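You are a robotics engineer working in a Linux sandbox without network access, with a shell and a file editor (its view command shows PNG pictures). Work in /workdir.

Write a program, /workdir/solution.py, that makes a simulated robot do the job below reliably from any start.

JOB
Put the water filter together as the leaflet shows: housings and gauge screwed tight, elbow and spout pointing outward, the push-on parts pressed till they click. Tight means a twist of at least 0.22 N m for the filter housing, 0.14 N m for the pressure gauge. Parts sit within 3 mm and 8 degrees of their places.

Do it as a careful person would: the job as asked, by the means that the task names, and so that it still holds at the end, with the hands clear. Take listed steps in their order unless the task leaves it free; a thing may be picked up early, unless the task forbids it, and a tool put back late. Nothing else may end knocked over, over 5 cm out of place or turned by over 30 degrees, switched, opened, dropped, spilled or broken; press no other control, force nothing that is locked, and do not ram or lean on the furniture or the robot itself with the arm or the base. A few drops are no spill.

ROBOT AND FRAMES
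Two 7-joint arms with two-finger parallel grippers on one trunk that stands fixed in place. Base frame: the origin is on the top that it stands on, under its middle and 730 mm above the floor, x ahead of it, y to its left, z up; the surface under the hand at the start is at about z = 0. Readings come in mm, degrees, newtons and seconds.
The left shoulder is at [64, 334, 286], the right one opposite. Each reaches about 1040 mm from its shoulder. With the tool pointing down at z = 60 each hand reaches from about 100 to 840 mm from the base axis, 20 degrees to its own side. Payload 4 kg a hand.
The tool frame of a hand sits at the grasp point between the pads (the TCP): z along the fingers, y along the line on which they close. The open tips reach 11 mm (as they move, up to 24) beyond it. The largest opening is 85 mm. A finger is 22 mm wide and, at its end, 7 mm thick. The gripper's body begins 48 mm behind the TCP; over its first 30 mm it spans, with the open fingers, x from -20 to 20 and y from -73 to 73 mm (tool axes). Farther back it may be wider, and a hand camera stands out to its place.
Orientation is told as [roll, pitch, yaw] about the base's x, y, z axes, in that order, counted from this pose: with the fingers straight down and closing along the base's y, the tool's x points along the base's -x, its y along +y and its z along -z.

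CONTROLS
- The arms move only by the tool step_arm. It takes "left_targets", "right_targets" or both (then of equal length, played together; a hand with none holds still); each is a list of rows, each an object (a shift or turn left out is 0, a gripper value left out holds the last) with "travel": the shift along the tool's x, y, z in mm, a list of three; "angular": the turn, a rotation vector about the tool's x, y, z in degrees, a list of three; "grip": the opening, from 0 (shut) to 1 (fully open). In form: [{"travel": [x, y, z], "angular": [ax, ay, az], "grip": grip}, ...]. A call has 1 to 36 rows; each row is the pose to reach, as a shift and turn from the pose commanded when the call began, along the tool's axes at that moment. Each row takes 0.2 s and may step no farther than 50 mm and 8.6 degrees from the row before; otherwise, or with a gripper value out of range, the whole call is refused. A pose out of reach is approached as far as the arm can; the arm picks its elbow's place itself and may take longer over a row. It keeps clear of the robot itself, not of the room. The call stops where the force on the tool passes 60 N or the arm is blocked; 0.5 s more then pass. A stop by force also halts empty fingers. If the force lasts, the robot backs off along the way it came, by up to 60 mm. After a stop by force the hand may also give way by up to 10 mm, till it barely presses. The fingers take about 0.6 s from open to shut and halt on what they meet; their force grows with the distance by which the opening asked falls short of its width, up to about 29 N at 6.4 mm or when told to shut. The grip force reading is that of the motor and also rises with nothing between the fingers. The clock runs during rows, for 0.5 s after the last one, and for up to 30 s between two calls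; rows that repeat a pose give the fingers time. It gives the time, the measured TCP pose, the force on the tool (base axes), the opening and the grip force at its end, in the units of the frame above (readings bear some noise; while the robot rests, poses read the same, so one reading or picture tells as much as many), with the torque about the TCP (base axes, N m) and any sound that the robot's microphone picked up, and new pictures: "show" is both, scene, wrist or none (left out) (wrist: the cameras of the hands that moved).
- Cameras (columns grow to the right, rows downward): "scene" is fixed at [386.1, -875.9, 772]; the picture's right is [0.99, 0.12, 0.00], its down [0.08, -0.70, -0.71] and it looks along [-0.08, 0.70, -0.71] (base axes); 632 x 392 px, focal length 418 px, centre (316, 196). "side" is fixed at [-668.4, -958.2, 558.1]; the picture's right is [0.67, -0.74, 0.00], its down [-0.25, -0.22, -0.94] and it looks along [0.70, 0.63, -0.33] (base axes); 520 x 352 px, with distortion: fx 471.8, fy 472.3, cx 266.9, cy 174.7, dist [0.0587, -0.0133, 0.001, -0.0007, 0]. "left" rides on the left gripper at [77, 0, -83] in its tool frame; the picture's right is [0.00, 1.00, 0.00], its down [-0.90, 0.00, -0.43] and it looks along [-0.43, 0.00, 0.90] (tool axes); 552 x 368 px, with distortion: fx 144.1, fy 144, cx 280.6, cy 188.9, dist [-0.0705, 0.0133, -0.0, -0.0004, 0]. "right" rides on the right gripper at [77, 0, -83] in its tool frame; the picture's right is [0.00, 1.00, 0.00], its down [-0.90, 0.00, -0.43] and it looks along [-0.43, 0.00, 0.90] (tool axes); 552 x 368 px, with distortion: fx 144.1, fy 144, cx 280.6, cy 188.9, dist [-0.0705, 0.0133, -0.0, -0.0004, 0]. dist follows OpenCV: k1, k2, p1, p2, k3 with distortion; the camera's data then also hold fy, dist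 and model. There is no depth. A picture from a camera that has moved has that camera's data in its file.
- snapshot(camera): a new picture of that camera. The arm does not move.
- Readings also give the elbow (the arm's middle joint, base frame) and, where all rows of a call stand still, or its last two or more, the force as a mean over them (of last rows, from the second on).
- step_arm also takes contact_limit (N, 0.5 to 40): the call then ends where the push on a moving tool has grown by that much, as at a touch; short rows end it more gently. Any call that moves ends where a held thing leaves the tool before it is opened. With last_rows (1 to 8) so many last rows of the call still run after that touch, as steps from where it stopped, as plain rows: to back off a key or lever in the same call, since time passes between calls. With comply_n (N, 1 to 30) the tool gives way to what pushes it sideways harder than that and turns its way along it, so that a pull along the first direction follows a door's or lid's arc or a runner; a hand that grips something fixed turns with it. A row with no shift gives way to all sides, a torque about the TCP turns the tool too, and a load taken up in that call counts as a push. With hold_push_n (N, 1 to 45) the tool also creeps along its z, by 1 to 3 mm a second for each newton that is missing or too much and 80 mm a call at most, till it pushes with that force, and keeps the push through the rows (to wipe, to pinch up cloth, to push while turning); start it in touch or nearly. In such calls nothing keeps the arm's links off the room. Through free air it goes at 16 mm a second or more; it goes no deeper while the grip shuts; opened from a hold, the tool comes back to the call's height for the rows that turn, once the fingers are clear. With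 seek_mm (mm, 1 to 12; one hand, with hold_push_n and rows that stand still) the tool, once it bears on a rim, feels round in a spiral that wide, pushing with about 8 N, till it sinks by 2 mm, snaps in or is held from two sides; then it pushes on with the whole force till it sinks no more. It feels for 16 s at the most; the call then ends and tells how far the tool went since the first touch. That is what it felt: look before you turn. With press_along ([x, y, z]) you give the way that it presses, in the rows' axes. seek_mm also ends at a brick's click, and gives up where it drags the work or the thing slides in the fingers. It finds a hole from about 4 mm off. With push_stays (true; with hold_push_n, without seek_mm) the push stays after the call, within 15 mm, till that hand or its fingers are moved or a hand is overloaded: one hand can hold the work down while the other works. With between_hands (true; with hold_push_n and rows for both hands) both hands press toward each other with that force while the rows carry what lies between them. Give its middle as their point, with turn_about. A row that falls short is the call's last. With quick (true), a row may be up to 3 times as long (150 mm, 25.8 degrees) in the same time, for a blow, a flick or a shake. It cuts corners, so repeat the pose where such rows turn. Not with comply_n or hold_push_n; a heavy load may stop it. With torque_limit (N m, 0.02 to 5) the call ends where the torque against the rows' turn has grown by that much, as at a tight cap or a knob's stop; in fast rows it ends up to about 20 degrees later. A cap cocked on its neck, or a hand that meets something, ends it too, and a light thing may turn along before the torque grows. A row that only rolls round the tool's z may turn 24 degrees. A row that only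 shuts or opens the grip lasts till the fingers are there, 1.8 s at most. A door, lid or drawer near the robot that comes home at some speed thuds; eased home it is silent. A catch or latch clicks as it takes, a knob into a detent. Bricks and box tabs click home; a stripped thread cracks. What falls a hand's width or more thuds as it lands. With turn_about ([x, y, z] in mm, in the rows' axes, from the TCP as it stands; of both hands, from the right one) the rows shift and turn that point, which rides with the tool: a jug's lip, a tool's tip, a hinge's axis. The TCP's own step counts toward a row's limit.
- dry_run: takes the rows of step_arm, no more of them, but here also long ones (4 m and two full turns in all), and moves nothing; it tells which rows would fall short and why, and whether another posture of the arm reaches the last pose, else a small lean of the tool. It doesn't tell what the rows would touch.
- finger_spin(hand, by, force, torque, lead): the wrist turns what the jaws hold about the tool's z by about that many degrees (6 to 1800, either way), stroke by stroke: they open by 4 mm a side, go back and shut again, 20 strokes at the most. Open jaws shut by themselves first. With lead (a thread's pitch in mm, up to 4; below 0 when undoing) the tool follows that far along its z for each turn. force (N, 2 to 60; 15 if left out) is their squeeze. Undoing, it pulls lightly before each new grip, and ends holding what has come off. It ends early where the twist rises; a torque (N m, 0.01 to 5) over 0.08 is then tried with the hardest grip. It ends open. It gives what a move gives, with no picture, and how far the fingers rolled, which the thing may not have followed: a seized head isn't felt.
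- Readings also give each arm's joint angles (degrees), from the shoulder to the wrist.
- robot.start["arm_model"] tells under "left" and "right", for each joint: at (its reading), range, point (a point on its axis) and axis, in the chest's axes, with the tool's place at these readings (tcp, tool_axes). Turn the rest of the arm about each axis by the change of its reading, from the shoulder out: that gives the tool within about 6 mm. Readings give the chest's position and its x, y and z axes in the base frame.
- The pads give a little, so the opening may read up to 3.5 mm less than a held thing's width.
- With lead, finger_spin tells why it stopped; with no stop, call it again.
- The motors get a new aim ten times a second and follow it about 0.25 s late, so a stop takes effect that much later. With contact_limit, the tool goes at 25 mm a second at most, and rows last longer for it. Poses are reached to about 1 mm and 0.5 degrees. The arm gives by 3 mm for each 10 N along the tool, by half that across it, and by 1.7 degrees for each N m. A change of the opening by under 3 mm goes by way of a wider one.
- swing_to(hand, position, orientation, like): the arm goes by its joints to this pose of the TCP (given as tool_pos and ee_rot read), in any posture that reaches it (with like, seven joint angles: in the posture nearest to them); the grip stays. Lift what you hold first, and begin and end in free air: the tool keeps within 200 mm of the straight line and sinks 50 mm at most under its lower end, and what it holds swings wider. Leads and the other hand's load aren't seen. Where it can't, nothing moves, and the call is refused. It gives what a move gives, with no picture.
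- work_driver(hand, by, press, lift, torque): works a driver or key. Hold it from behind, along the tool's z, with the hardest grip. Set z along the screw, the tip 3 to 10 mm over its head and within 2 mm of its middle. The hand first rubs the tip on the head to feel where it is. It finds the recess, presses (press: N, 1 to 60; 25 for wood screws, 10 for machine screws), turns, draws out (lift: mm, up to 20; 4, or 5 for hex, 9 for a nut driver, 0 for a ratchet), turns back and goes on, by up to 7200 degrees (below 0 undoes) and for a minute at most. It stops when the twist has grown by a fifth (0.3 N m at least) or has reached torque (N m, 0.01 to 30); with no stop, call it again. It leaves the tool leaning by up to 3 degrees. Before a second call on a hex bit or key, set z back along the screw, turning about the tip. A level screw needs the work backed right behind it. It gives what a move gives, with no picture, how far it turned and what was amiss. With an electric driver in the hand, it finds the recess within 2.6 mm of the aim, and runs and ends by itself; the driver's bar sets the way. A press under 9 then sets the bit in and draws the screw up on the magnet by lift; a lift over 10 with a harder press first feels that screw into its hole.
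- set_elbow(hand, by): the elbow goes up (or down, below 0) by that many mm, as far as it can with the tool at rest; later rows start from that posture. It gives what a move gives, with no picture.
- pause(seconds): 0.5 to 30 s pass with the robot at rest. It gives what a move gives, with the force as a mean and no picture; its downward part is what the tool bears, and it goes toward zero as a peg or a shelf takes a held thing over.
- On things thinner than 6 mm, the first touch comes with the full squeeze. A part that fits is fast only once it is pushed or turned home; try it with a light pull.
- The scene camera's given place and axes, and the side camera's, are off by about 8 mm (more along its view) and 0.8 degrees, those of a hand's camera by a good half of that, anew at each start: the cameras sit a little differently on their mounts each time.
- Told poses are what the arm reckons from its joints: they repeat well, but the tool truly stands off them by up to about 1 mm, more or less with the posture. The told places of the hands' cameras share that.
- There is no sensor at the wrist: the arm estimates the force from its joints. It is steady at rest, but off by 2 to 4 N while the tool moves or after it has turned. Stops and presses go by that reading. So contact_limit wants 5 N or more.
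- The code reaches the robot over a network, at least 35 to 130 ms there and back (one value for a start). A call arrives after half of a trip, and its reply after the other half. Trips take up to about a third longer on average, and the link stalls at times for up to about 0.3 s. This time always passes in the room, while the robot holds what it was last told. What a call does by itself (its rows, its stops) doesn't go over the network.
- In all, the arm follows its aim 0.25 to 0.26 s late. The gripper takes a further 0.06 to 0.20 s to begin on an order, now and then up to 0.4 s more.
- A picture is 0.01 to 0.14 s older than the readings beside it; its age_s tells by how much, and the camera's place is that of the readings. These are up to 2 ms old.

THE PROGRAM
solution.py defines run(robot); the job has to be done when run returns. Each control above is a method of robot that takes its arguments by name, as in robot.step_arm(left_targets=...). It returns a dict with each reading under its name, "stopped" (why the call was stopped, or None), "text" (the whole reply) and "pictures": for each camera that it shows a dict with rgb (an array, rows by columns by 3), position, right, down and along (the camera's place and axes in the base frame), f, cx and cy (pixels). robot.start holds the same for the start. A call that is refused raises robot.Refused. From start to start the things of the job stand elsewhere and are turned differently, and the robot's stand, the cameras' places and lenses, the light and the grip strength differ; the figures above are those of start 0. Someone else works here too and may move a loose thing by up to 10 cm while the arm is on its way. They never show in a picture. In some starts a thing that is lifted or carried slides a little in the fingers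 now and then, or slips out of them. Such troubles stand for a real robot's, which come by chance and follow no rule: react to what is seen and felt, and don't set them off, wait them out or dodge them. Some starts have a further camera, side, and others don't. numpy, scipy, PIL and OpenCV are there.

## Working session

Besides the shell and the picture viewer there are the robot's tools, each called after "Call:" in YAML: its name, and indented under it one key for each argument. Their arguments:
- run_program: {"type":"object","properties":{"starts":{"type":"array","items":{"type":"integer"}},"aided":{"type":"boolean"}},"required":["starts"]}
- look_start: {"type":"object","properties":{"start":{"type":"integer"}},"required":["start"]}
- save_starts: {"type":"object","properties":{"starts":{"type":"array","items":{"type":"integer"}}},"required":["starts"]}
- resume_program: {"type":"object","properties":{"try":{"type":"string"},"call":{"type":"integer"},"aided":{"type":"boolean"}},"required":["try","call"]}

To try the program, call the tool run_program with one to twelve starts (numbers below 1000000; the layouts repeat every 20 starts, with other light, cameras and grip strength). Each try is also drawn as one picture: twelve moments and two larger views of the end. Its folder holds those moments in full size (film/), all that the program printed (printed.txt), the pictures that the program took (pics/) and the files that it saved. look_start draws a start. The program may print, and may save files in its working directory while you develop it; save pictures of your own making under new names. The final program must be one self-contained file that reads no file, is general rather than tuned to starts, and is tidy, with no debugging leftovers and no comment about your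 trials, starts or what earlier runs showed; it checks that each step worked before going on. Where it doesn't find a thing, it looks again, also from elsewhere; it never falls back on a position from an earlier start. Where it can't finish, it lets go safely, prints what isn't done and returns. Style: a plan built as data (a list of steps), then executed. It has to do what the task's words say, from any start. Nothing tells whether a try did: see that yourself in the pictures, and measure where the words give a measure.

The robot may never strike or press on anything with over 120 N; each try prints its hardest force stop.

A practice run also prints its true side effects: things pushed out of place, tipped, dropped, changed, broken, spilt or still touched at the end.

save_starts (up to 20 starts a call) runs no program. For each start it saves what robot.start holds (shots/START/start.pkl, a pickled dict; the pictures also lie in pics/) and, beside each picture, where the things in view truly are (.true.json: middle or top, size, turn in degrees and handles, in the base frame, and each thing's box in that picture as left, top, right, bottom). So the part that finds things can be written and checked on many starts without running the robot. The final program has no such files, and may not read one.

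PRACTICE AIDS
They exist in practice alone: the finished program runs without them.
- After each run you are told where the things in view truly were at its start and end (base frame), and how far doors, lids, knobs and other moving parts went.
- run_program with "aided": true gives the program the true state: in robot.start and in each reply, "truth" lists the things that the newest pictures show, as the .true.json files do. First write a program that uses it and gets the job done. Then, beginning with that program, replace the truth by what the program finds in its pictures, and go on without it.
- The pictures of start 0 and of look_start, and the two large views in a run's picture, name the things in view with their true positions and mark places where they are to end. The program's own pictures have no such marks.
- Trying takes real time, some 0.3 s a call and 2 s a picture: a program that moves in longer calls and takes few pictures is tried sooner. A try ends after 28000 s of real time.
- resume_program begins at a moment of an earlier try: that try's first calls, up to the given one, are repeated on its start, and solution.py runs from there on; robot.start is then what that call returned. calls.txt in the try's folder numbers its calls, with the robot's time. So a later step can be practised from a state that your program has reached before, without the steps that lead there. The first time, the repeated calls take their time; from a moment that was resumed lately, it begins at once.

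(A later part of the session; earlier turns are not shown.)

```bash
cd /workdir && ls && wc -l src/*.py && cat build.sh && cat src/10_geometry.py src/20_parts.py
```

```text
__pycache__
b_full.py
b_survey.py
body.py
build.sh
calls.py
camlib.py
core.py
devhook.py
devlib.py
dims.py
dv.py
ed.py
fitbase.py
fitlib.py
ins.py
kin.py
mapdraw.py
mkdata.py
mkdata2.py
mkdrops.py
pecks.py
pics
rec.py
runs
sheet.py
shots
slides.py
slips.py
solution.py
src
start0
t.py
t1.py
t10.py
t11.py
t12.py
t13.py
t14.py
t2.py
t3.py
t4.py
t5.py
tmp
tr.sh
x_drop.py
x_gauge.py
x_knob.py
  248 src/10_geometry.py
  130 src/20_parts.py
  225 src/30_vision.py
   69 src/40_table.py
  131 src/45_finding.py
  108 src/47_fallen.py
  174 src/50_arms.py
  111 src/60_grasps.py
  277 src/70_bench.py
  434 src/80_work.py
 1907 total
#!/bin/bash
# ./build.sh final | ./build.sh [state.pkl] [extra.py]
cd /workdir; cat src/*.py > core.py
if [ "$1" = final ]; then cp core.py solution.py; else (cat core.py devhook.py; echo "RESUME='${1:+/workdir/$1}'"; cat b_full.py $2) > solution.py; fi
python3 -m py_compile solution.py; python3 -m pyflakes core.py 2>/dev/null
"""Puts the water filter together, in the order of its leaflet.

Lengths are in mm, angles in degrees, and poses are 4 x 4 matrices.  A part's
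own frame sits at the middle of its underside, with z along its axis.
"""
import re
from collections import Counter
from contextlib import suppress
from dataclasses import dataclass
from functools import lru_cache
from itertools import combinations, product

import cv2
import numpy as np
from scipy import ndimage, optimize
from scipy.spatial.transform import Rotation

# ---------------------------------------------------------------- geometry

UP = np.array([0.0, 0.0, 1.0])


def shift(x=0.0, y=0.0, z=0.0):
    pose = np.eye(4)
    pose[:3, 3] = x, y, z
    return pose


def turn(x=0.0, y=0.0, z=0.0):
    """The turn by a rotation vector."""
    pose = np.eye(4)
    pose[:3, :3] = cv2.Rodrigues(np.radians([x, y, z]))[0]
    return pose


def nudge(six):
    return shift(*six[:3]) @ turn(*six[3:])


def inverse(pose):
    return np.linalg.inv(pose)


def carry(pose, points):
    return np.asarray(points, float) @ pose[:3, :3].T + pose[:3, 3]


def unit(vectors):
    return vectors / np.maximum(np.linalg.norm(vectors, axis=-1, keepdims=True), 1e-9)


def wrap(angle, period=360):
    return (angle + period / 2) % period - period / 2


def heading(pose):
    return np.degrees(np.arctan2(pose[1, 0], pose[0, 0]))


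def tilt(pose):
    return np.degrees(np.arccos(np.clip(pose[2, 2], -1, 1)))


def upright(pose):
    """The same place and heading, standing on the table."""
    return shift(*pose[:2, 3]) @ turn(z=heading(pose))


def rotation_vector(pose):
    return Rotation.from_matrix(pose[:3, :3]).as_rotvec(degrees=True)


def angle_between(a, b):
    return np.linalg.norm(rotation_vector(inverse(a) @ b))


def apart(a, b):
    """The level distance between two poses."""
    return np.linalg.norm(a[:2, 3] - b[:2, 3])


def lattice(*axes):
    return np.stack(np.meshgrid(*axes, indexing="ij"), -1).astype(float)


def circle(count):
    """Points of the unit circle, and its tangents there."""
    a = np.linspace(0, 2 * np.pi, count, endpoint=False)
    return np.c_[np.cos(a), np.sin(a), 0 * a], np.c_[-np.sin(a), np.cos(a), 0 * a]


# ---------------------------------------------------------------- shapes
# edges(eye) gives points and tangents of a shape's outline as seen from eye;
# hides(eye, points) tells which points lie behind the shape;
# gaps(points) tells how far points are beside it and above it.

SKIN = 0.15


class Cylinder:
    def __init__(self, radius, bottom, top, place=np.eye(4), rims="both", sides=True, solid=True):
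        self.radius, self.bottom, self.top = radius, bottom, top
        self.place, self.sides, self.solid = place, sides, solid
        self.rims = {"both": (bottom, top), "top": (top,), "bottom": (bottom,), "none": ()}[rims]

    def edges(self, eye):
        ring, along = circle(int(12 + 1.5 * self.radius))
        points = [ring * self.radius + z * UP for z in self.rims]
        tangents = [along] * len(points)
        if self.sides:
            towards = np.arctan2(eye[1], eye[0])
            aside = np.arccos(self.radius / max(np.hypot(*eye[:2]), self.radius))
            heights = np.linspace(self.bottom, self.top, int(4 + (self.top - self.bottom) / 5))[1:-1]
            for a in (towards - aside, towards + aside):
                points.append(lattice([self.radius * np.cos(a)], [self.radius * np.sin(a)], heights)[0, 0])
                tangents.append(np.tile(UP, (len(heights), 1)))
        return np.vstack(points), np.vstack(tangents)

    def hides(self, eye, points):
        ray = points - eye + 1e-9
        a, b = (ray[:, :2] ** 2).sum(1), ray[:, :2] @ eye[:2]
        square = b * b - a * (eye[:2] @ eye[:2] - (self.radius - SKIN) ** 2)
        root = np.sqrt(np.maximum(square, 0))
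        ends = (np.array([[self.bottom + SKIN], [self.top - SKIN]]) - eye[2]) / ray[:, 2]
        enter = np.maximum((-b - root) / a, ends.min(0))
        leave = np.minimum((-b + root) / a, ends.max(0))
        return (enter < leave) & (enter < 1) & (leave > 0)

    def gaps(self, points):
        return np.hypot(points[:, 0], points[:, 1]) - self.radius, points[:, 2] - self.top


class Block:
    def __init__(self, low, high, place=np.eye(4), top_only=False, solid=True):
        self.low, self.high = np.array(low, float), np.array(high, float)
        self.place, self.solid = place, solid
        points, tangents = [], []
        for axis in range(2 if top_only else 3):
            spans = [(0, 1), (0, 1), (1,) if top_only else (0, 1)]
            spans[axis] = np.linspace(0.1, 0.9, int(4 + (high[axis] - low[axis]) / 9))
            points.append(self.low + lattice(*spans).reshape(-1, 3) * (self.high - self.low))
            tangents.append(np.tile(np.eye(3)[axis], (len(points[-1]), 1)))
        self.lines = np.vstack(points), np.vstack(tangents)

    def edges(self, eye):
        return self.lines

    def hides(self, eye, points):
        ray = points - eye + 1e-9
        ends = np.stack([(self.low + SKIN - eye) / ray, (self.high - SKIN - eye) / ray])
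        enter, leave = ends.min(0).max(1), ends.max(0).min(1)
        return (enter < leave) & (enter < 1) & (leave > 0)

    def gaps(self, points):
        beyond = np.maximum(np.maximum(self.low - points, points - self.high), 0)
        return np.hypot(beyond[:, 0], beyond[:, 1]), points[:, 2] - self.high[2]


class Hoop:
    """A ring of round cord."""
    place, solid = np.eye(4), False

    def __init__(self, radius, cord):
        self.radius, self.cord = radius, cord

    def edges(self, eye):
        ring, along = circle(48)
        core = ring * self.radius + self.cord * UP
        aside = self.cord * unit(np.cross(along, core - eye))
        return np.vstack([core + aside, core - aside]), np.vstack([along, along])


def rim(radius, height, place=np.eye(4)):
    """A circle drawn on a level face."""
    return Cylinder(radius, height - 1, height, place, "top", sides=False, solid=False)


def hidden(shapes, eye, points, pose=np.eye(4)):
    behind = np.zeros(len(points), bool)
    for shape in shapes:
        if shape.solid:
            back = inverse(pose @ shape.place)
            behind |= shape.hides(carry(back, eye), carry(back, points))
    return behind


def clearance(shapes, points):
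    """How far each point is from the nearest of some standing shapes."""
    nearest = np.full(len(points), 999.0)
    for shape in shapes:
        gaps = shape.gaps(carry(inverse(shape.place), points))
        nearest = np.minimum(nearest, np.hypot(*np.maximum(gaps, 0)))
    return nearest


def outline(shapes, eye):
    """The visible edge points of a model and their tangents, all in the model's frame."""
    points, tangents = [], []
    for shape in shapes:
        p, t = shape.edges(carry(inverse(shape.place), eye))
        points.append(carry(shape.place, p))
        tangents.append(t @ shape.place[:3, :3].T)
    points, tangents = np.vstack(points), np.vstack(tangents)
    seen = ~hidden(shapes, eye, points)
    return points[seen], tangents[seen]


# ---------------------------------------------------------------- the gripper

FINGERS_DOWN = np.diag([-1.0, 1.0, -1.0, 1.0])


def tip_reach(width):
    """How far the finger tips reach beyond the TCP at this opening."""
    return np.sqrt(57 ** 2 - (width / 2 - 5) ** 2) - 32.5


def gripper_blocks(width):
    tip, half = tip_reach(width), width / 2
    blocks = [Block((-20, -40, -100), (20, 40, -48))]
    for side in (turn(), turn(z=180)):
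        blocks += [Block((-11, half, tip - 38), (11, half + 7.5, tip), side),
                   Block((-8, half + 7, tip - 38), (8, half + 14, tip - 6), side),
                   Block((-17, half - 2, tip - 54), (17, half + 34, tip - 38), side),
                   Block((-19.5, max(half - 16, 0), -52), (19.5, 47 + 0.31 * width, tip - 54), side),
                   Block((-15, 20, -90), (15, 62 + 0.12 * width, -52), side)]
    return blocks


WRIST_BLOCKS = [Block((-55, -15, -118), (-28, 15, -82)),     # box on the back
                Block((64, -14, -114), (101, 14, -82)),      # hand camera
                Block((30, -45, -175), (86, 45, -135)),      # sensor head
                Block((-42, -42, -300), (42, 42, -200)),     # wrist
                Block((-38, -16, -200), (38, 16, -100)),     # the round body, as three blocks
                Block((-16, -38, -200), (16, 38, -100)),
                Block((-28, -28, -200), (28, 28, -100))]


@lru_cache
def hand_points(width):
    """Points on the edges and undersides of the hand, in the tool's frame."""
    points = []
    for block in gripper_blocks(width) + WRIST_BLOCKS:
        spans = [np.linspace(a, b, int((b - a) / 8) + 2) for a, b in zip(block.low[:2], block.high[:2])]
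        points.append(carry(block.place, np.vstack([block.lines[0], lattice(*spans, block.high[2:]).reshape(-1, 3)])))
    return np.vstack(points)


# ---------------------------------------------------------------- the kit

PLATE = 26
SEDIMENT, CARBON, MINERAL = STATIONS = (-85, 30), (0, 30), (85, 30)
INLET, PRESSURE, MONTH, FLOW, OUTLET = (-116, -46), (-60, -46), (0, -46), (58, -46), (116, -46)

SOCKET = [Cylinder(23, PLATE, 41), Cylinder(6, 41, 55, rims="top")]
BASE = [Block((-139, -74.2, 0), (139, 74.2, 25), top_only=True),
        Block((-25, -12.5, 25), (25, -1.6, PLATE), top_only=True, solid=False),
        Block((60, -12.5, 25), (110, -1.6, PLATE), top_only=True, solid=False),
        *[Cylinder(23, PLATE, 41, shift(*s)) for s in STATIONS],
        *[Cylinder(6, 41, 55, shift(*s), "top") for s in STATIONS],
        Cylinder(11.1, PLATE, 40, shift(*INLET)), rim(7.5, 40, shift(*INLET)),
        Cylinder(12, PLATE, 27, shift(*PRESSURE), "bottom", sides=False),
        Cylinder(6, PLATE, 33, shift(*MONTH)),
        Block((-11.4, -11.4, PLATE), (11.4, 11.4, 34.9), shift(*FLOW)),
        Block((-8.6, -8.6, PLATE), (8.6, 8.6, 34.9), shift(*FLOW), top_only=True, solid=False),
        Cylinder(10.4, PLATE, 33, shift(*OUTLET), "bottom"), Cylinder(6.2, 34, 52, shift(*OUTLET), "none")]


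# The arms' columns and the camera pole with its bracket.
FIXTURES = [Cylinder(50, 0, 650, shift(60, 330)), Cylinder(50, 0, 650, shift(60, -330)),
            Cylinder(46, 0, 85), Block((-75, -23, 0), (66, 23, 88)), Cylinder(16, 0, 650, shift(0, 0, 85) @ turn(y=-20))]


@dataclass(frozen=True, eq=False)
class Kind:
    name: str
    radius: float
    height: float
    width: float            # between the fingers
    grip: float             # the height of the finger tips above its underside
    face: tuple             # what shows from above: colour, inner and outer radius, height
    shapes: list
    flank: str = None       # the colour of its side, where that tells it from others
    period: int = 0         # the turn after which it looks the same; 0 if it is round
    arm: tuple = None       # what stands out along its x: colour, from where to where, height


def cartridge(colour, flank):
    shapes = [Cylinder(17.4, 0, 83, rims="bottom"), Cylinder(18, 83, 90), Cylinder(5.7, 90, 97.5, rims="top")]
    return Kind(colour + " cartridge", 18, 98, 36, 70, ("white", 9, 18, 90), shapes, flank)


RING = Kind("sealing ring", 28, 4, 56, -2, ("cord", 24, 28, 2), [Hoop(26.3, 1.9)])
WHITE, BLACK, GREEN = cartridge("white", "cream"), cartridge("black", "black"), cartridge("green", "green")
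CAP = Kind("centering cap", 21.5, 15, 43, 5, ("blue", 0, 21.5, 15), [rim(21.3, 14.8)])
HOUSING = Kind("filter housing", 28, 124, 56, 104, ("white", 0, 27, 124),
               [Cylinder(25.4, 104, 124, rims="top", sides=False), Cylinder(27, 14, 104, rims="none", solid=False),
                rim(24.2, 14)])
COLLAR = Kind("spout collar", 18, 8, 36, 1.5, ("black", 11, 18, 8), [Cylinder(17.7, 0, 8), rim(11, 8)])
VALVE = Kind("valve", 11.3, 32, 16, 13, ("brass", 0, 9, 16),
             [Block((-8, -8, 0), (8, 8, 20)), Cylinder(3, 20, 30.5, rims="top")], period=90)
SCREEN = Kind("inlet screen", 7, 24, 14, 17, ("white", 0, 7, 24), [Cylinder(6.9, 0, 24)])
MARKER = Kind("month marker", 17, 14, 34, 4, ("yellow", 0, 17, 14), [Cylinder(16.7, 0.8, 14)])
GAUGE = Kind("pressure gauge", 18, 28, 36, 15, ("white", 0, 16.5, 28), [rim(17, 28)])
KNOB = Kind("valve knob", 14.5, 18, 29, 5, ("red", 0, 14, 18), [Cylinder(13.8, 2, 18)])
ELBOW = Kind("inlet elbow", 15.5, 40, 31, 16, ("grey", 0, 14, 40),
             [Cylinder(15.4, 0, 38.7, rims="bottom"), rim(12.7, 40), Cylinder(6.9, 29, 33.2, shift(z=31) @ turn(y=90)),
              Cylinder(6.2, 15, 29, shift(z=31) @ turn(y=90), "none")], period=360, arm=("blue", 29, 34, 31))
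SPOUT = Kind("spout", 13, 137, 21, 113, ("chrome", 0, 10, 137),
             [Cylinder(12.6, 0, 22, rims="bottom"), Cylinder(10.3, 22, 137, rims="top"),
              Cylinder(3.8, 10, 63, shift(z=127) @ turn(y=90), "none"),
              Cylinder(3.8, 0, 17, shift(62, 0, 127) @ turn(y=150), "top")],
             period=360, arm=("chrome", 18, 68, 127))

# In the order in which they are looked for: those that are hard to mistake come first.
KINDS = HOUSING, CAP, GREEN, BLACK, WHITE, RING, MARKER, KNOB, GAUGE, ELBOW, COLLAR, SPOUT, SCREEN, VALVE
RACK_TOP = 17       # the rings come on the bars of a rack


@dataclass(eq=False)
class Part:
    kind: Kind
    pose: np.ndarray

    def lying(self):
        return tilt(self.pose) > 25

    def middle(self):
        return carry(self.pose, self.kind.height / 2 * UP)

    def footprint(self):
        return self.bulk() if self.lying() else self.bulk()[:1]

    def bulk(self):
        """Standing shapes that enclose it."""
        kind = self.kind
        if self.lying():
            ends = carry(self.pose, np.outer(np.linspace(0.1, 0.9, 5), kind.height * UP))
            return [Cylinder(kind.radius, -kind.radius, kind.radius, shift(*point)) for point in ends]
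        shapes = [Cylinder(kind.radius, 0, kind.height, self.pose)]
        if kind.arm:
            shapes.append(Block((0, -7, kind.height - 20), (kind.arm[2] + 2, 7, kind.height - 2), self.pose))
        return shapes


@dataclass(frozen=True, eq=False)
class Step:
    """One part goes on.  Heights are those of its underside."""
    kind: Kind
    port: tuple
    mouth: float            # where it first meets what it goes on
    seat: float             # where it is home
    swings: bool = False    # it tips between the pads at the lightest touch
    clicks: bool = False
    frail: bool = False     # what it goes on unlatches at a small strain
    yaw: float = 0          # on the base, for a part that is not round
    thread: tuple = None    # pitch, turns, and the twist in N m at which to stop

    def pose(self, base, height=None):
        return base @ shift(*self.port, self.seat if height is None else height) @ turn(z=self.yaw)


PLAN = [*[Step(RING, station, 41, PLATE, swings=True) for station in STATIONS],
        Step(WHITE, SEDIMENT, 55, 41),
        Step(BLACK, CARBON, 55, 41),
        Step(GREEN, MINERAL, 55, 41),
        *[Step(CAP, station, 139, 131) for station in STATIONS],
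        *[Step(HOUSING, station, 146, 30, thread=(3, 3, 0.45)) for station in STATIONS],
        Step(COLLAR, OUTLET, 34, PLATE),
        Step(VALVE, FLOW, 35, PLATE, clicks=True),
        Step(SCREEN, INLET, 40, PLATE),
        Step(GAUGE, PRESSURE, 40, 29, thread=(1.5, 4, 0.3)),
        Step(MARKER, MONTH, 34, PLATE, clicks=True),
        Step(KNOB, FLOW, 57, 46, clicks=True, frail=True),
        Step(ELBOW, INLET, 50, PLATE, clicks=True, yaw=180),
        Step(SPOUT, OUTLET, 54, 34, clicks=True)]
```

```bash
cd /workdir && cat src/30_vision.py src/40_table.py
```

```text
# ---------------------------------------------------------------- pictures

OPPONENT = np.array([[0.33, 0.34, 0.33], [1, -1, 0], [0.5, 0.5, -1]], np.float32)


class Camera:
    """What is learnt about one camera: its place on its mount and its colour cast."""

    def __init__(self, picture, holder=np.eye(4)):
        told = shift(*picture["position"])
        axes = np.array([picture["right"], picture["down"], picture["along"]]).T
        told[:3, :3] = Rotation.from_matrix(axes).as_matrix()
        self.mount = inverse(holder) @ told
        self.white = self.wood = None


class View:
    """One picture.  For a hand's camera, holder is the tool's pose and width its opening."""

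    def __init__(self, picture, camera, holder=np.eye(4), width=None):
        self.camera, self.holder = camera, holder
        self.rgb = np.asarray(picture["rgb"])
        self.image = self.rgb.astype(np.float32) @ OPPONENT.T
        self.focal = np.array([picture["f"], picture.get("fy", picture["f"])])
        self.centre = np.array([picture["cx"], picture["cy"]])
        self.distortion = np.array(picture.get("dist", np.zeros(5)), float)
        self.size = np.array(self.rgb.shape[1::-1])
        self.open = self.open_pixels(width)
        self.memory = {}

    @property
    def pose(self):
        return self.holder @ self.camera.mount

    def pixels(self, local):
        """Pixels of points given in the camera's frame; those behind it land outside."""
        xy = np.clip(local[..., :2] / np.maximum(local[..., 2:], 1e-3), -4, 4)
        x, y = xy[..., 0], xy[..., 1]
        k1, k2, p1, p2, k3 = self.distortion
        r = x * x + y * y
        gain = 1 + r * (k1 + r * (k2 + r * k3))
        gain = np.where(r > 2, np.maximum(gain, 0.8), gain)
        bent = np.stack([x * gain + 2 * p1 * x * y + p2 * (r + 2 * x * x),
                         y * gain + p1 * (r + 2 * y * y) + 2 * p2 * x * y], -1)
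        return bent * self.focal + self.centre

    def project(self, points):
        return self.pixels(carry(inverse(self.pose), points))

    def rays(self, pixels):
        """Unit rays through pixels, in the camera's frame."""
        lens = np.array([[self.focal[0], 0, self.centre[0]], [0, self.focal[1], self.centre[1]], [0, 0, 1]])
        flat = cv2.undistortPoints(np.asarray(pixels, float).reshape(-1, 1, 2), lens, self.distortion)
        return unit(np.c_[flat[:, 0], np.ones(len(flat))])

    def open_pixels(self, width):
        """1 where the camera's own gripper is not in the way."""
        if width is None:
            return np.ones(self.rgb.shape[:2], np.float32)
        grid = lattice(np.arange(0.5, self.size[0], 2), np.arange(0.5, self.size[1], 2))
        mount = self.camera.mount
        covered = hidden(gripper_blocks(width), mount[:3, 3], carry(mount, 400 * self.rays(grid)))
        covered = ndimage.binary_dilation(covered.reshape(grid.shape[:2]).T)
        return cv2.resize(1 - covered.astype(np.float32), tuple(map(int, self.size)))

    def shows(self, pixels, border=3):
        inside = ((pixels > border) & (pixels < self.size - 1 - border)).all(-1)
        return inside & (sample(self.open, pixels) > 0.9)

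    def tones(self):
        """Per pixel, as logarithms: brightness, red over green, green over blue."""
        r, g, b = np.log(cv2.GaussianBlur(self.rgb.astype(np.float32), (0, 0), 0.5) + 12).transpose(2, 0, 1)
        return np.dstack([(r + g) / 2, r - g, g - b])


def sample(image, pixels, how=cv2.INTER_LINEAR):
    grid = np.clip(pixels, -99, 9999).astype(np.float32)
    if grid.ndim == 2:
        return cv2.remap(image, grid[None], None, how)[0]
    return cv2.remap(image, grid, None, how)


# ---------------------------------------------------------------- fitting models to edges

def find_edges(view, local, tangents, reach):
    """For model points in the camera's frame: the nearest strong edge across each, its normal and weight."""
    at = view.pixels(local)
    along = unit(view.pixels(local + 0.2 * tangents) - at)
    normal = np.c_[-along[:, 1], along[:, 0]]
    steps = np.arange(-reach - 1, reach + 1.01, 0.25)
    lines = at[:, None] + steps[:, None] * normal[:, None]
    profile = sum(w * sample(view.image, lines + k * along[:, None], cv2.INTER_CUBIC)
                  for k, w in ((-1, 0.25), (0, 0.5), (1, 0.25)))
    slope = np.linalg.norm(profile[:, 6:] - profile[:, :-6], axis=2) / 1.5
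    before, here, after, steps = slope[:, :-2], slope[:, 1:-1], slope[:, 2:], steps[4:-4]
    peak = (here >= before) & (here > after) & (here > 4)
    best = np.arange(len(at)), np.argmax(peak * np.sqrt(here) * np.exp(-(steps / reach) ** 2), 1)
    fine = (before[best] - after[best]) / (before[best] - 2 * here[best] + after[best] - 1e-6)
    offset = steps[best[1]] + 0.125 * np.clip(fine, -2, 2)
    return at + offset[:, None] * normal, normal, peak[best] * np.minimum(here[best] / 20, 1)


def visible_outline(view, shapes, in_camera, others):
    """The edge points that a view can show; others are (shapes, pose) that may stand in the way."""
    points, tangents = outline(shapes, inverse(in_camera)[:3, 3])
    seen = view.shows(view.pixels(carry(in_camera, points)))
    in_room = carry(view.pose @ in_camera, points)
    for other, pose in others:
        seen &= ~hidden(other, view.pose[:3, 3], in_room, pose)
    return points[seen], tangents[seen]


def align(views, shapes, placed, spread, reaches, others=(), start=None):
    """Finds the numbers p for which the model, at placed(p, view) in each camera's frame, lies on edges.

    spread tells how far each number may be from 0.  Returns p and the share of the outline that edges bear out.
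    """
    spread = np.asarray(spread, float)
    free = np.flatnonzero(spread)
    p = np.zeros(len(spread)) if start is None else np.array(start, float)
    for reach in reaches:
        errors, slopes, weights = [], [], []
        for view in views:
            now = placed(p, view)
            points, tangents = visible_outline(view, shapes, now, others)
            if len(points) < 5:
                continue
            found, normal, weight = find_edges(view, carry(now, points), tangents @ now[:3, :3].T, reach)
            poses = [now] + [placed(p + 0.02 * np.eye(len(p))[i], view) for i in free]
            off = ((view.pixels(np.array([carry(pose, points) for pose in poses])) - found) * normal).sum(2)
            errors.append(off[0])
            slopes.append((off[1:] - off[0]).T / 0.02)
            weights.append(weight)
        if not errors:
            return p, 0.0
        errors, slopes, weights = np.concatenate(errors), np.vstack(slopes), np.concatenate(weights)
        step, prior = np.zeros(len(free)), spread[free] ** -2
        for k in range(10):
            w = 0.3 * weights / (max(0.4, 0.5 * reach * 0.7 ** k) ** 2 + (errors + slopes @ step) ** 2)
            step = -np.linalg.solve(slopes.T @ (slopes * w[:, None]) + np.diag(prior),
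                                    slopes.T @ (w * errors) + prior * p[free])
        p[free] += step
    return p, float(np.mean(np.sqrt(weights) * np.exp(-((errors + slopes @ step) / 0.9) ** 2)))


def fit(views, shapes, pose, spread, reaches=(4, 3, 2, 2), others=()):
    """Refines a pose; spread holds the play along and about the model's own axes."""
    p, support = align(views, shapes, lambda p, view: inverse(view.pose) @ pose @ nudge(p), spread, reaches, others)
    return pose @ nudge(p), support


def base_pattern(yaw, cell):
    """The base from above, in the tones of View.tones with white at 0."""
    span = np.arange(-168, 169, cell)
    x, y, _ = np.moveaxis(carry(turn(z=-yaw), lattice(span, span, [0])[:, :, 0]), 2, 0)
    pattern = np.full(x.shape + (3,), (-0.4, 0.25, 0.45), np.float32)
    pattern[(abs(x) < 140) & (abs(y) < 75)] = 0
    spots = [(s, 24, (-0.5, -0.04, -0.04)) for s in STATIONS]
    spots += [(INLET, 12, (-0.8, 0, 0)), (FLOW, 12, (-0.6, 0, 0))]
    spots += [(PRESSURE, 12, (-0.6, 0.25, 0.8)), (OUTLET, 12, (-0.6, 0.25, 0.8))]
    for (u, v), radius, tone in spots:
        pattern[np.hypot(x - u, y - v) < radius] = tone
    for u, tone in ((0, (-0.9, 0, 0)), (85, (-0.5, -0.4, 0.3))):
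        pattern[(abs(x - u) < 25) & (abs(y + 7) < 6)] = tone
    used = (abs(x) < 152) & (abs(y) < 87)
    return cv2.GaussianBlur(pattern, (0, 0), 1), used.astype(np.float32)


def spot_base(view, near=None, cell=5):
    """The pose at which a view shows the base, and how well its edges bear that out."""
    if near is None:
        spans, yaws = (np.arange(-250, 1050, cell), np.arange(-1150, 1150, cell)), range(0, 360, 6)
    else:
        spans, yaws = near[:2, 3:] + np.arange(-240, 241, cell), heading(near) + np.arange(-45, 46, 3)
    grid = lattice(*spans, [PLATE + 3])[:, :, 0]
    pixels = view.project(grid)
    shown = view.shows(pixels)
    if not shown.any():
        return near, 0
    above = cv2.GaussianBlur(sample(view.tones(), pixels), (0, 0), 1)
    above[~shown] = np.median(above[shown], 0)
    gain = np.float32([1, 2, 1.5])
    above = (above - above.mean((0, 1))) * gain
    guesses, fits = [], []
    for yaw in yaws:
        pattern, used = base_pattern(yaw, cell)
        pattern = (pattern - pattern[used > 0].mean(0)) * used[..., None] * gain
        match = sum(cv2.filter2D(above[..., k], -1, pattern[..., k]) for k in range(3))
        power = cv2.filter2D((above ** 2).sum(2), -1, used)
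        power -= (cv2.filter2D(above, -1, used) ** 2).sum(2) / used.sum()
        match /= np.sqrt(np.maximum(power, 0) + 0.03 * used.sum())
        at = np.unravel_index(match.argmax(), match.shape)
        guesses.append((match[at], *grid[at][:2], yaw))
    for _, x, y, yaw in sorted(guesses)[-4:]:
        pose, support = fit([view], BASE, shift(x, y) @ turn(z=yaw), (15, 15, 8, 1, 1, 5), (5, 4, 3, 2, 2))
        in_camera = inverse(view.pose) @ pose
        whole = len(outline(BASE, inverse(in_camera)[:3, 3])[0])
        fits.append((pose, support * np.sqrt(len(visible_outline(view, BASE, in_camera, ())[0]) / whole)))
    return max(fits, key=lambda found: found[1])


def find_base(views):
    """The base's pose in the view that shows it best, or None."""
    pose, support = max(map(spot_base, views), key=lambda found: found[1])
    return upright(pose) if support > 0.36 else None


def calibrate(camera, views, base):
    """Corrects a camera's mount from its views of the base; returns the base's pose and the edges' support."""
    def placed(p, view):
        return inverse(view.pose @ nudge(p[:6])) @ base @ nudge(p[6:])

    def misfit(p):
        corners = lattice((-140, 140), (-75, 75), [PLATE])
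        gaps = [carry(placed(p, view), corners) - carry(inverse(view.pose) @ pose, corners)
                for view, pose, support in spotted if support > 0.36]
        return np.r_[np.ravel(gaps), p / np.maximum(spread, 0.01)]

    spread = (6, 6, 6, 0.6, 0.6, 0.6, 20, 20, 0, 0, 0, 5)
    spotted = [(view, *spot_base(view, base)) for view in views]
    p, support = align(views, BASE, placed, spread, (4, 3, 2, 2), start=optimize.least_squares(misfit, np.zeros(12)).x)
    camera.mount = camera.mount @ nudge(p[:6])
    return base @ nudge(p[6:]), support


# ---------------------------------------------------------------- the table

def learn_colours(views, base):
    """Takes a camera's white from the base's plate and its wood colour from the table around it."""
    def tones_at(points):
        seen = [(view, view.project(carry(base, points))) for view in views]
        return np.vstack([sample(view.tones(), pixels)[view.shows(pixels)] for view, pixels in seen])

    camera = views[0].camera
    plate = tones_at(lattice(range(-125, 126, 5), range(-60, 61, 5), [PLATE]).reshape(-1, 3))
    around = lattice(range(-260, 261, 8), range(-200, 201, 8), [0]).reshape(-1, 3)
    camera.white = np.median(plate[plate[:, 0] >= np.percentile(plate[:, 0], 40)], 0)
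    camera.wood = np.median(tones_at(around[(abs(around[:, :2]) > (160, 95)).any(1)]), 0) - camera.white


def bare_wood(view):
    """1 where a picture shows the table's wood."""
    colour, wood = (view.tones() - view.camera.white)[..., 1:], view.camera.wood[1:]
    along, across = colour @ wood / (wood @ wood), colour @ (-wood[1], wood[0]) / (wood @ wood)
    return cv2.medianBlur(((along > 0.5) & (along < 1.7) & (abs(across) < 0.25)).astype(np.float32), 5)


class Table:
    """A map of the table that tells for each cell how high a thing on it may be."""
    CELL, UNKNOWN = 10, 200

    def __init__(self):
        self.grid = lattice(range(-350, 1050, self.CELL), range(-1300, 1300, self.CELL), [0])[:, :, 0]
        self.heights = np.full(self.grid.shape[:2], self.UNKNOWN, np.float32)

    def at(self, layer, points):
        """The values of a map layer under points."""
        cells = np.round((points[..., :2] - self.grid[0, 0, :2]) / self.CELL).astype(int)
        cells = np.clip(cells, 0, np.array(layer.shape) - 1)
        return layer[cells[..., 0], cells[..., 1]]

    def distance(self, point):
        return np.linalg.norm(self.grid[..., :2] - point[:2], axis=2)

    def clearance(self, shapes):
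        return clearance(shapes, self.grid.reshape(-1, 3)).reshape(self.heights.shape)

    def hull(self, points):
        """True for the cells that lie between some points."""
        cells = np.round((np.array(points)[:, 1::-1] - self.grid[0, 0, 1::-1]) / self.CELL).astype(np.int32)
        return cv2.fillConvexPoly(np.zeros(self.heights.shape, np.uint8), cv2.convexHull(cells), 1) > 0

    def sight(self, view, height, steepness):
        """1 where a view shows the cells from well above, fading to 0 at that slope of its rays."""
        points = self.grid + height * UP
        ray = view.pose[:3, 3] - points
        slope = np.hypot(ray[..., 0], ray[..., 1]) / np.maximum(ray[..., 2], 1)
        return view.shows(view.project(points)) * np.clip(2 * (steepness - slope), 0, 1)

    def take_in(self, view):
        """The air is free wherever the wood shows through it."""
        wood = bare_wood(view)
        for height in range(0, self.UNKNOWN, 25):
            free = (sample(wood, view.project(self.grid + height * UP)) > 0.9) & (self.sight(view, height, 2) > 0)
            self.heights[free] = np.minimum(self.heights[free], height)

    def margin(self):
        """How far each cell lies inside the open table; small things on it don't count."""
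        patches, _ = ndimage.label(ndimage.binary_opening(self.heights == 0, np.ones((3, 3))))
        top = patches == 1 + np.bincount(patches.ravel(), minlength=2)[1:].argmax()
        top = ndimage.binary_fill_holes(ndimage.binary_closing(top, iterations=3))
        return ndimage.distance_transform_edt(top) * self.CELL
```

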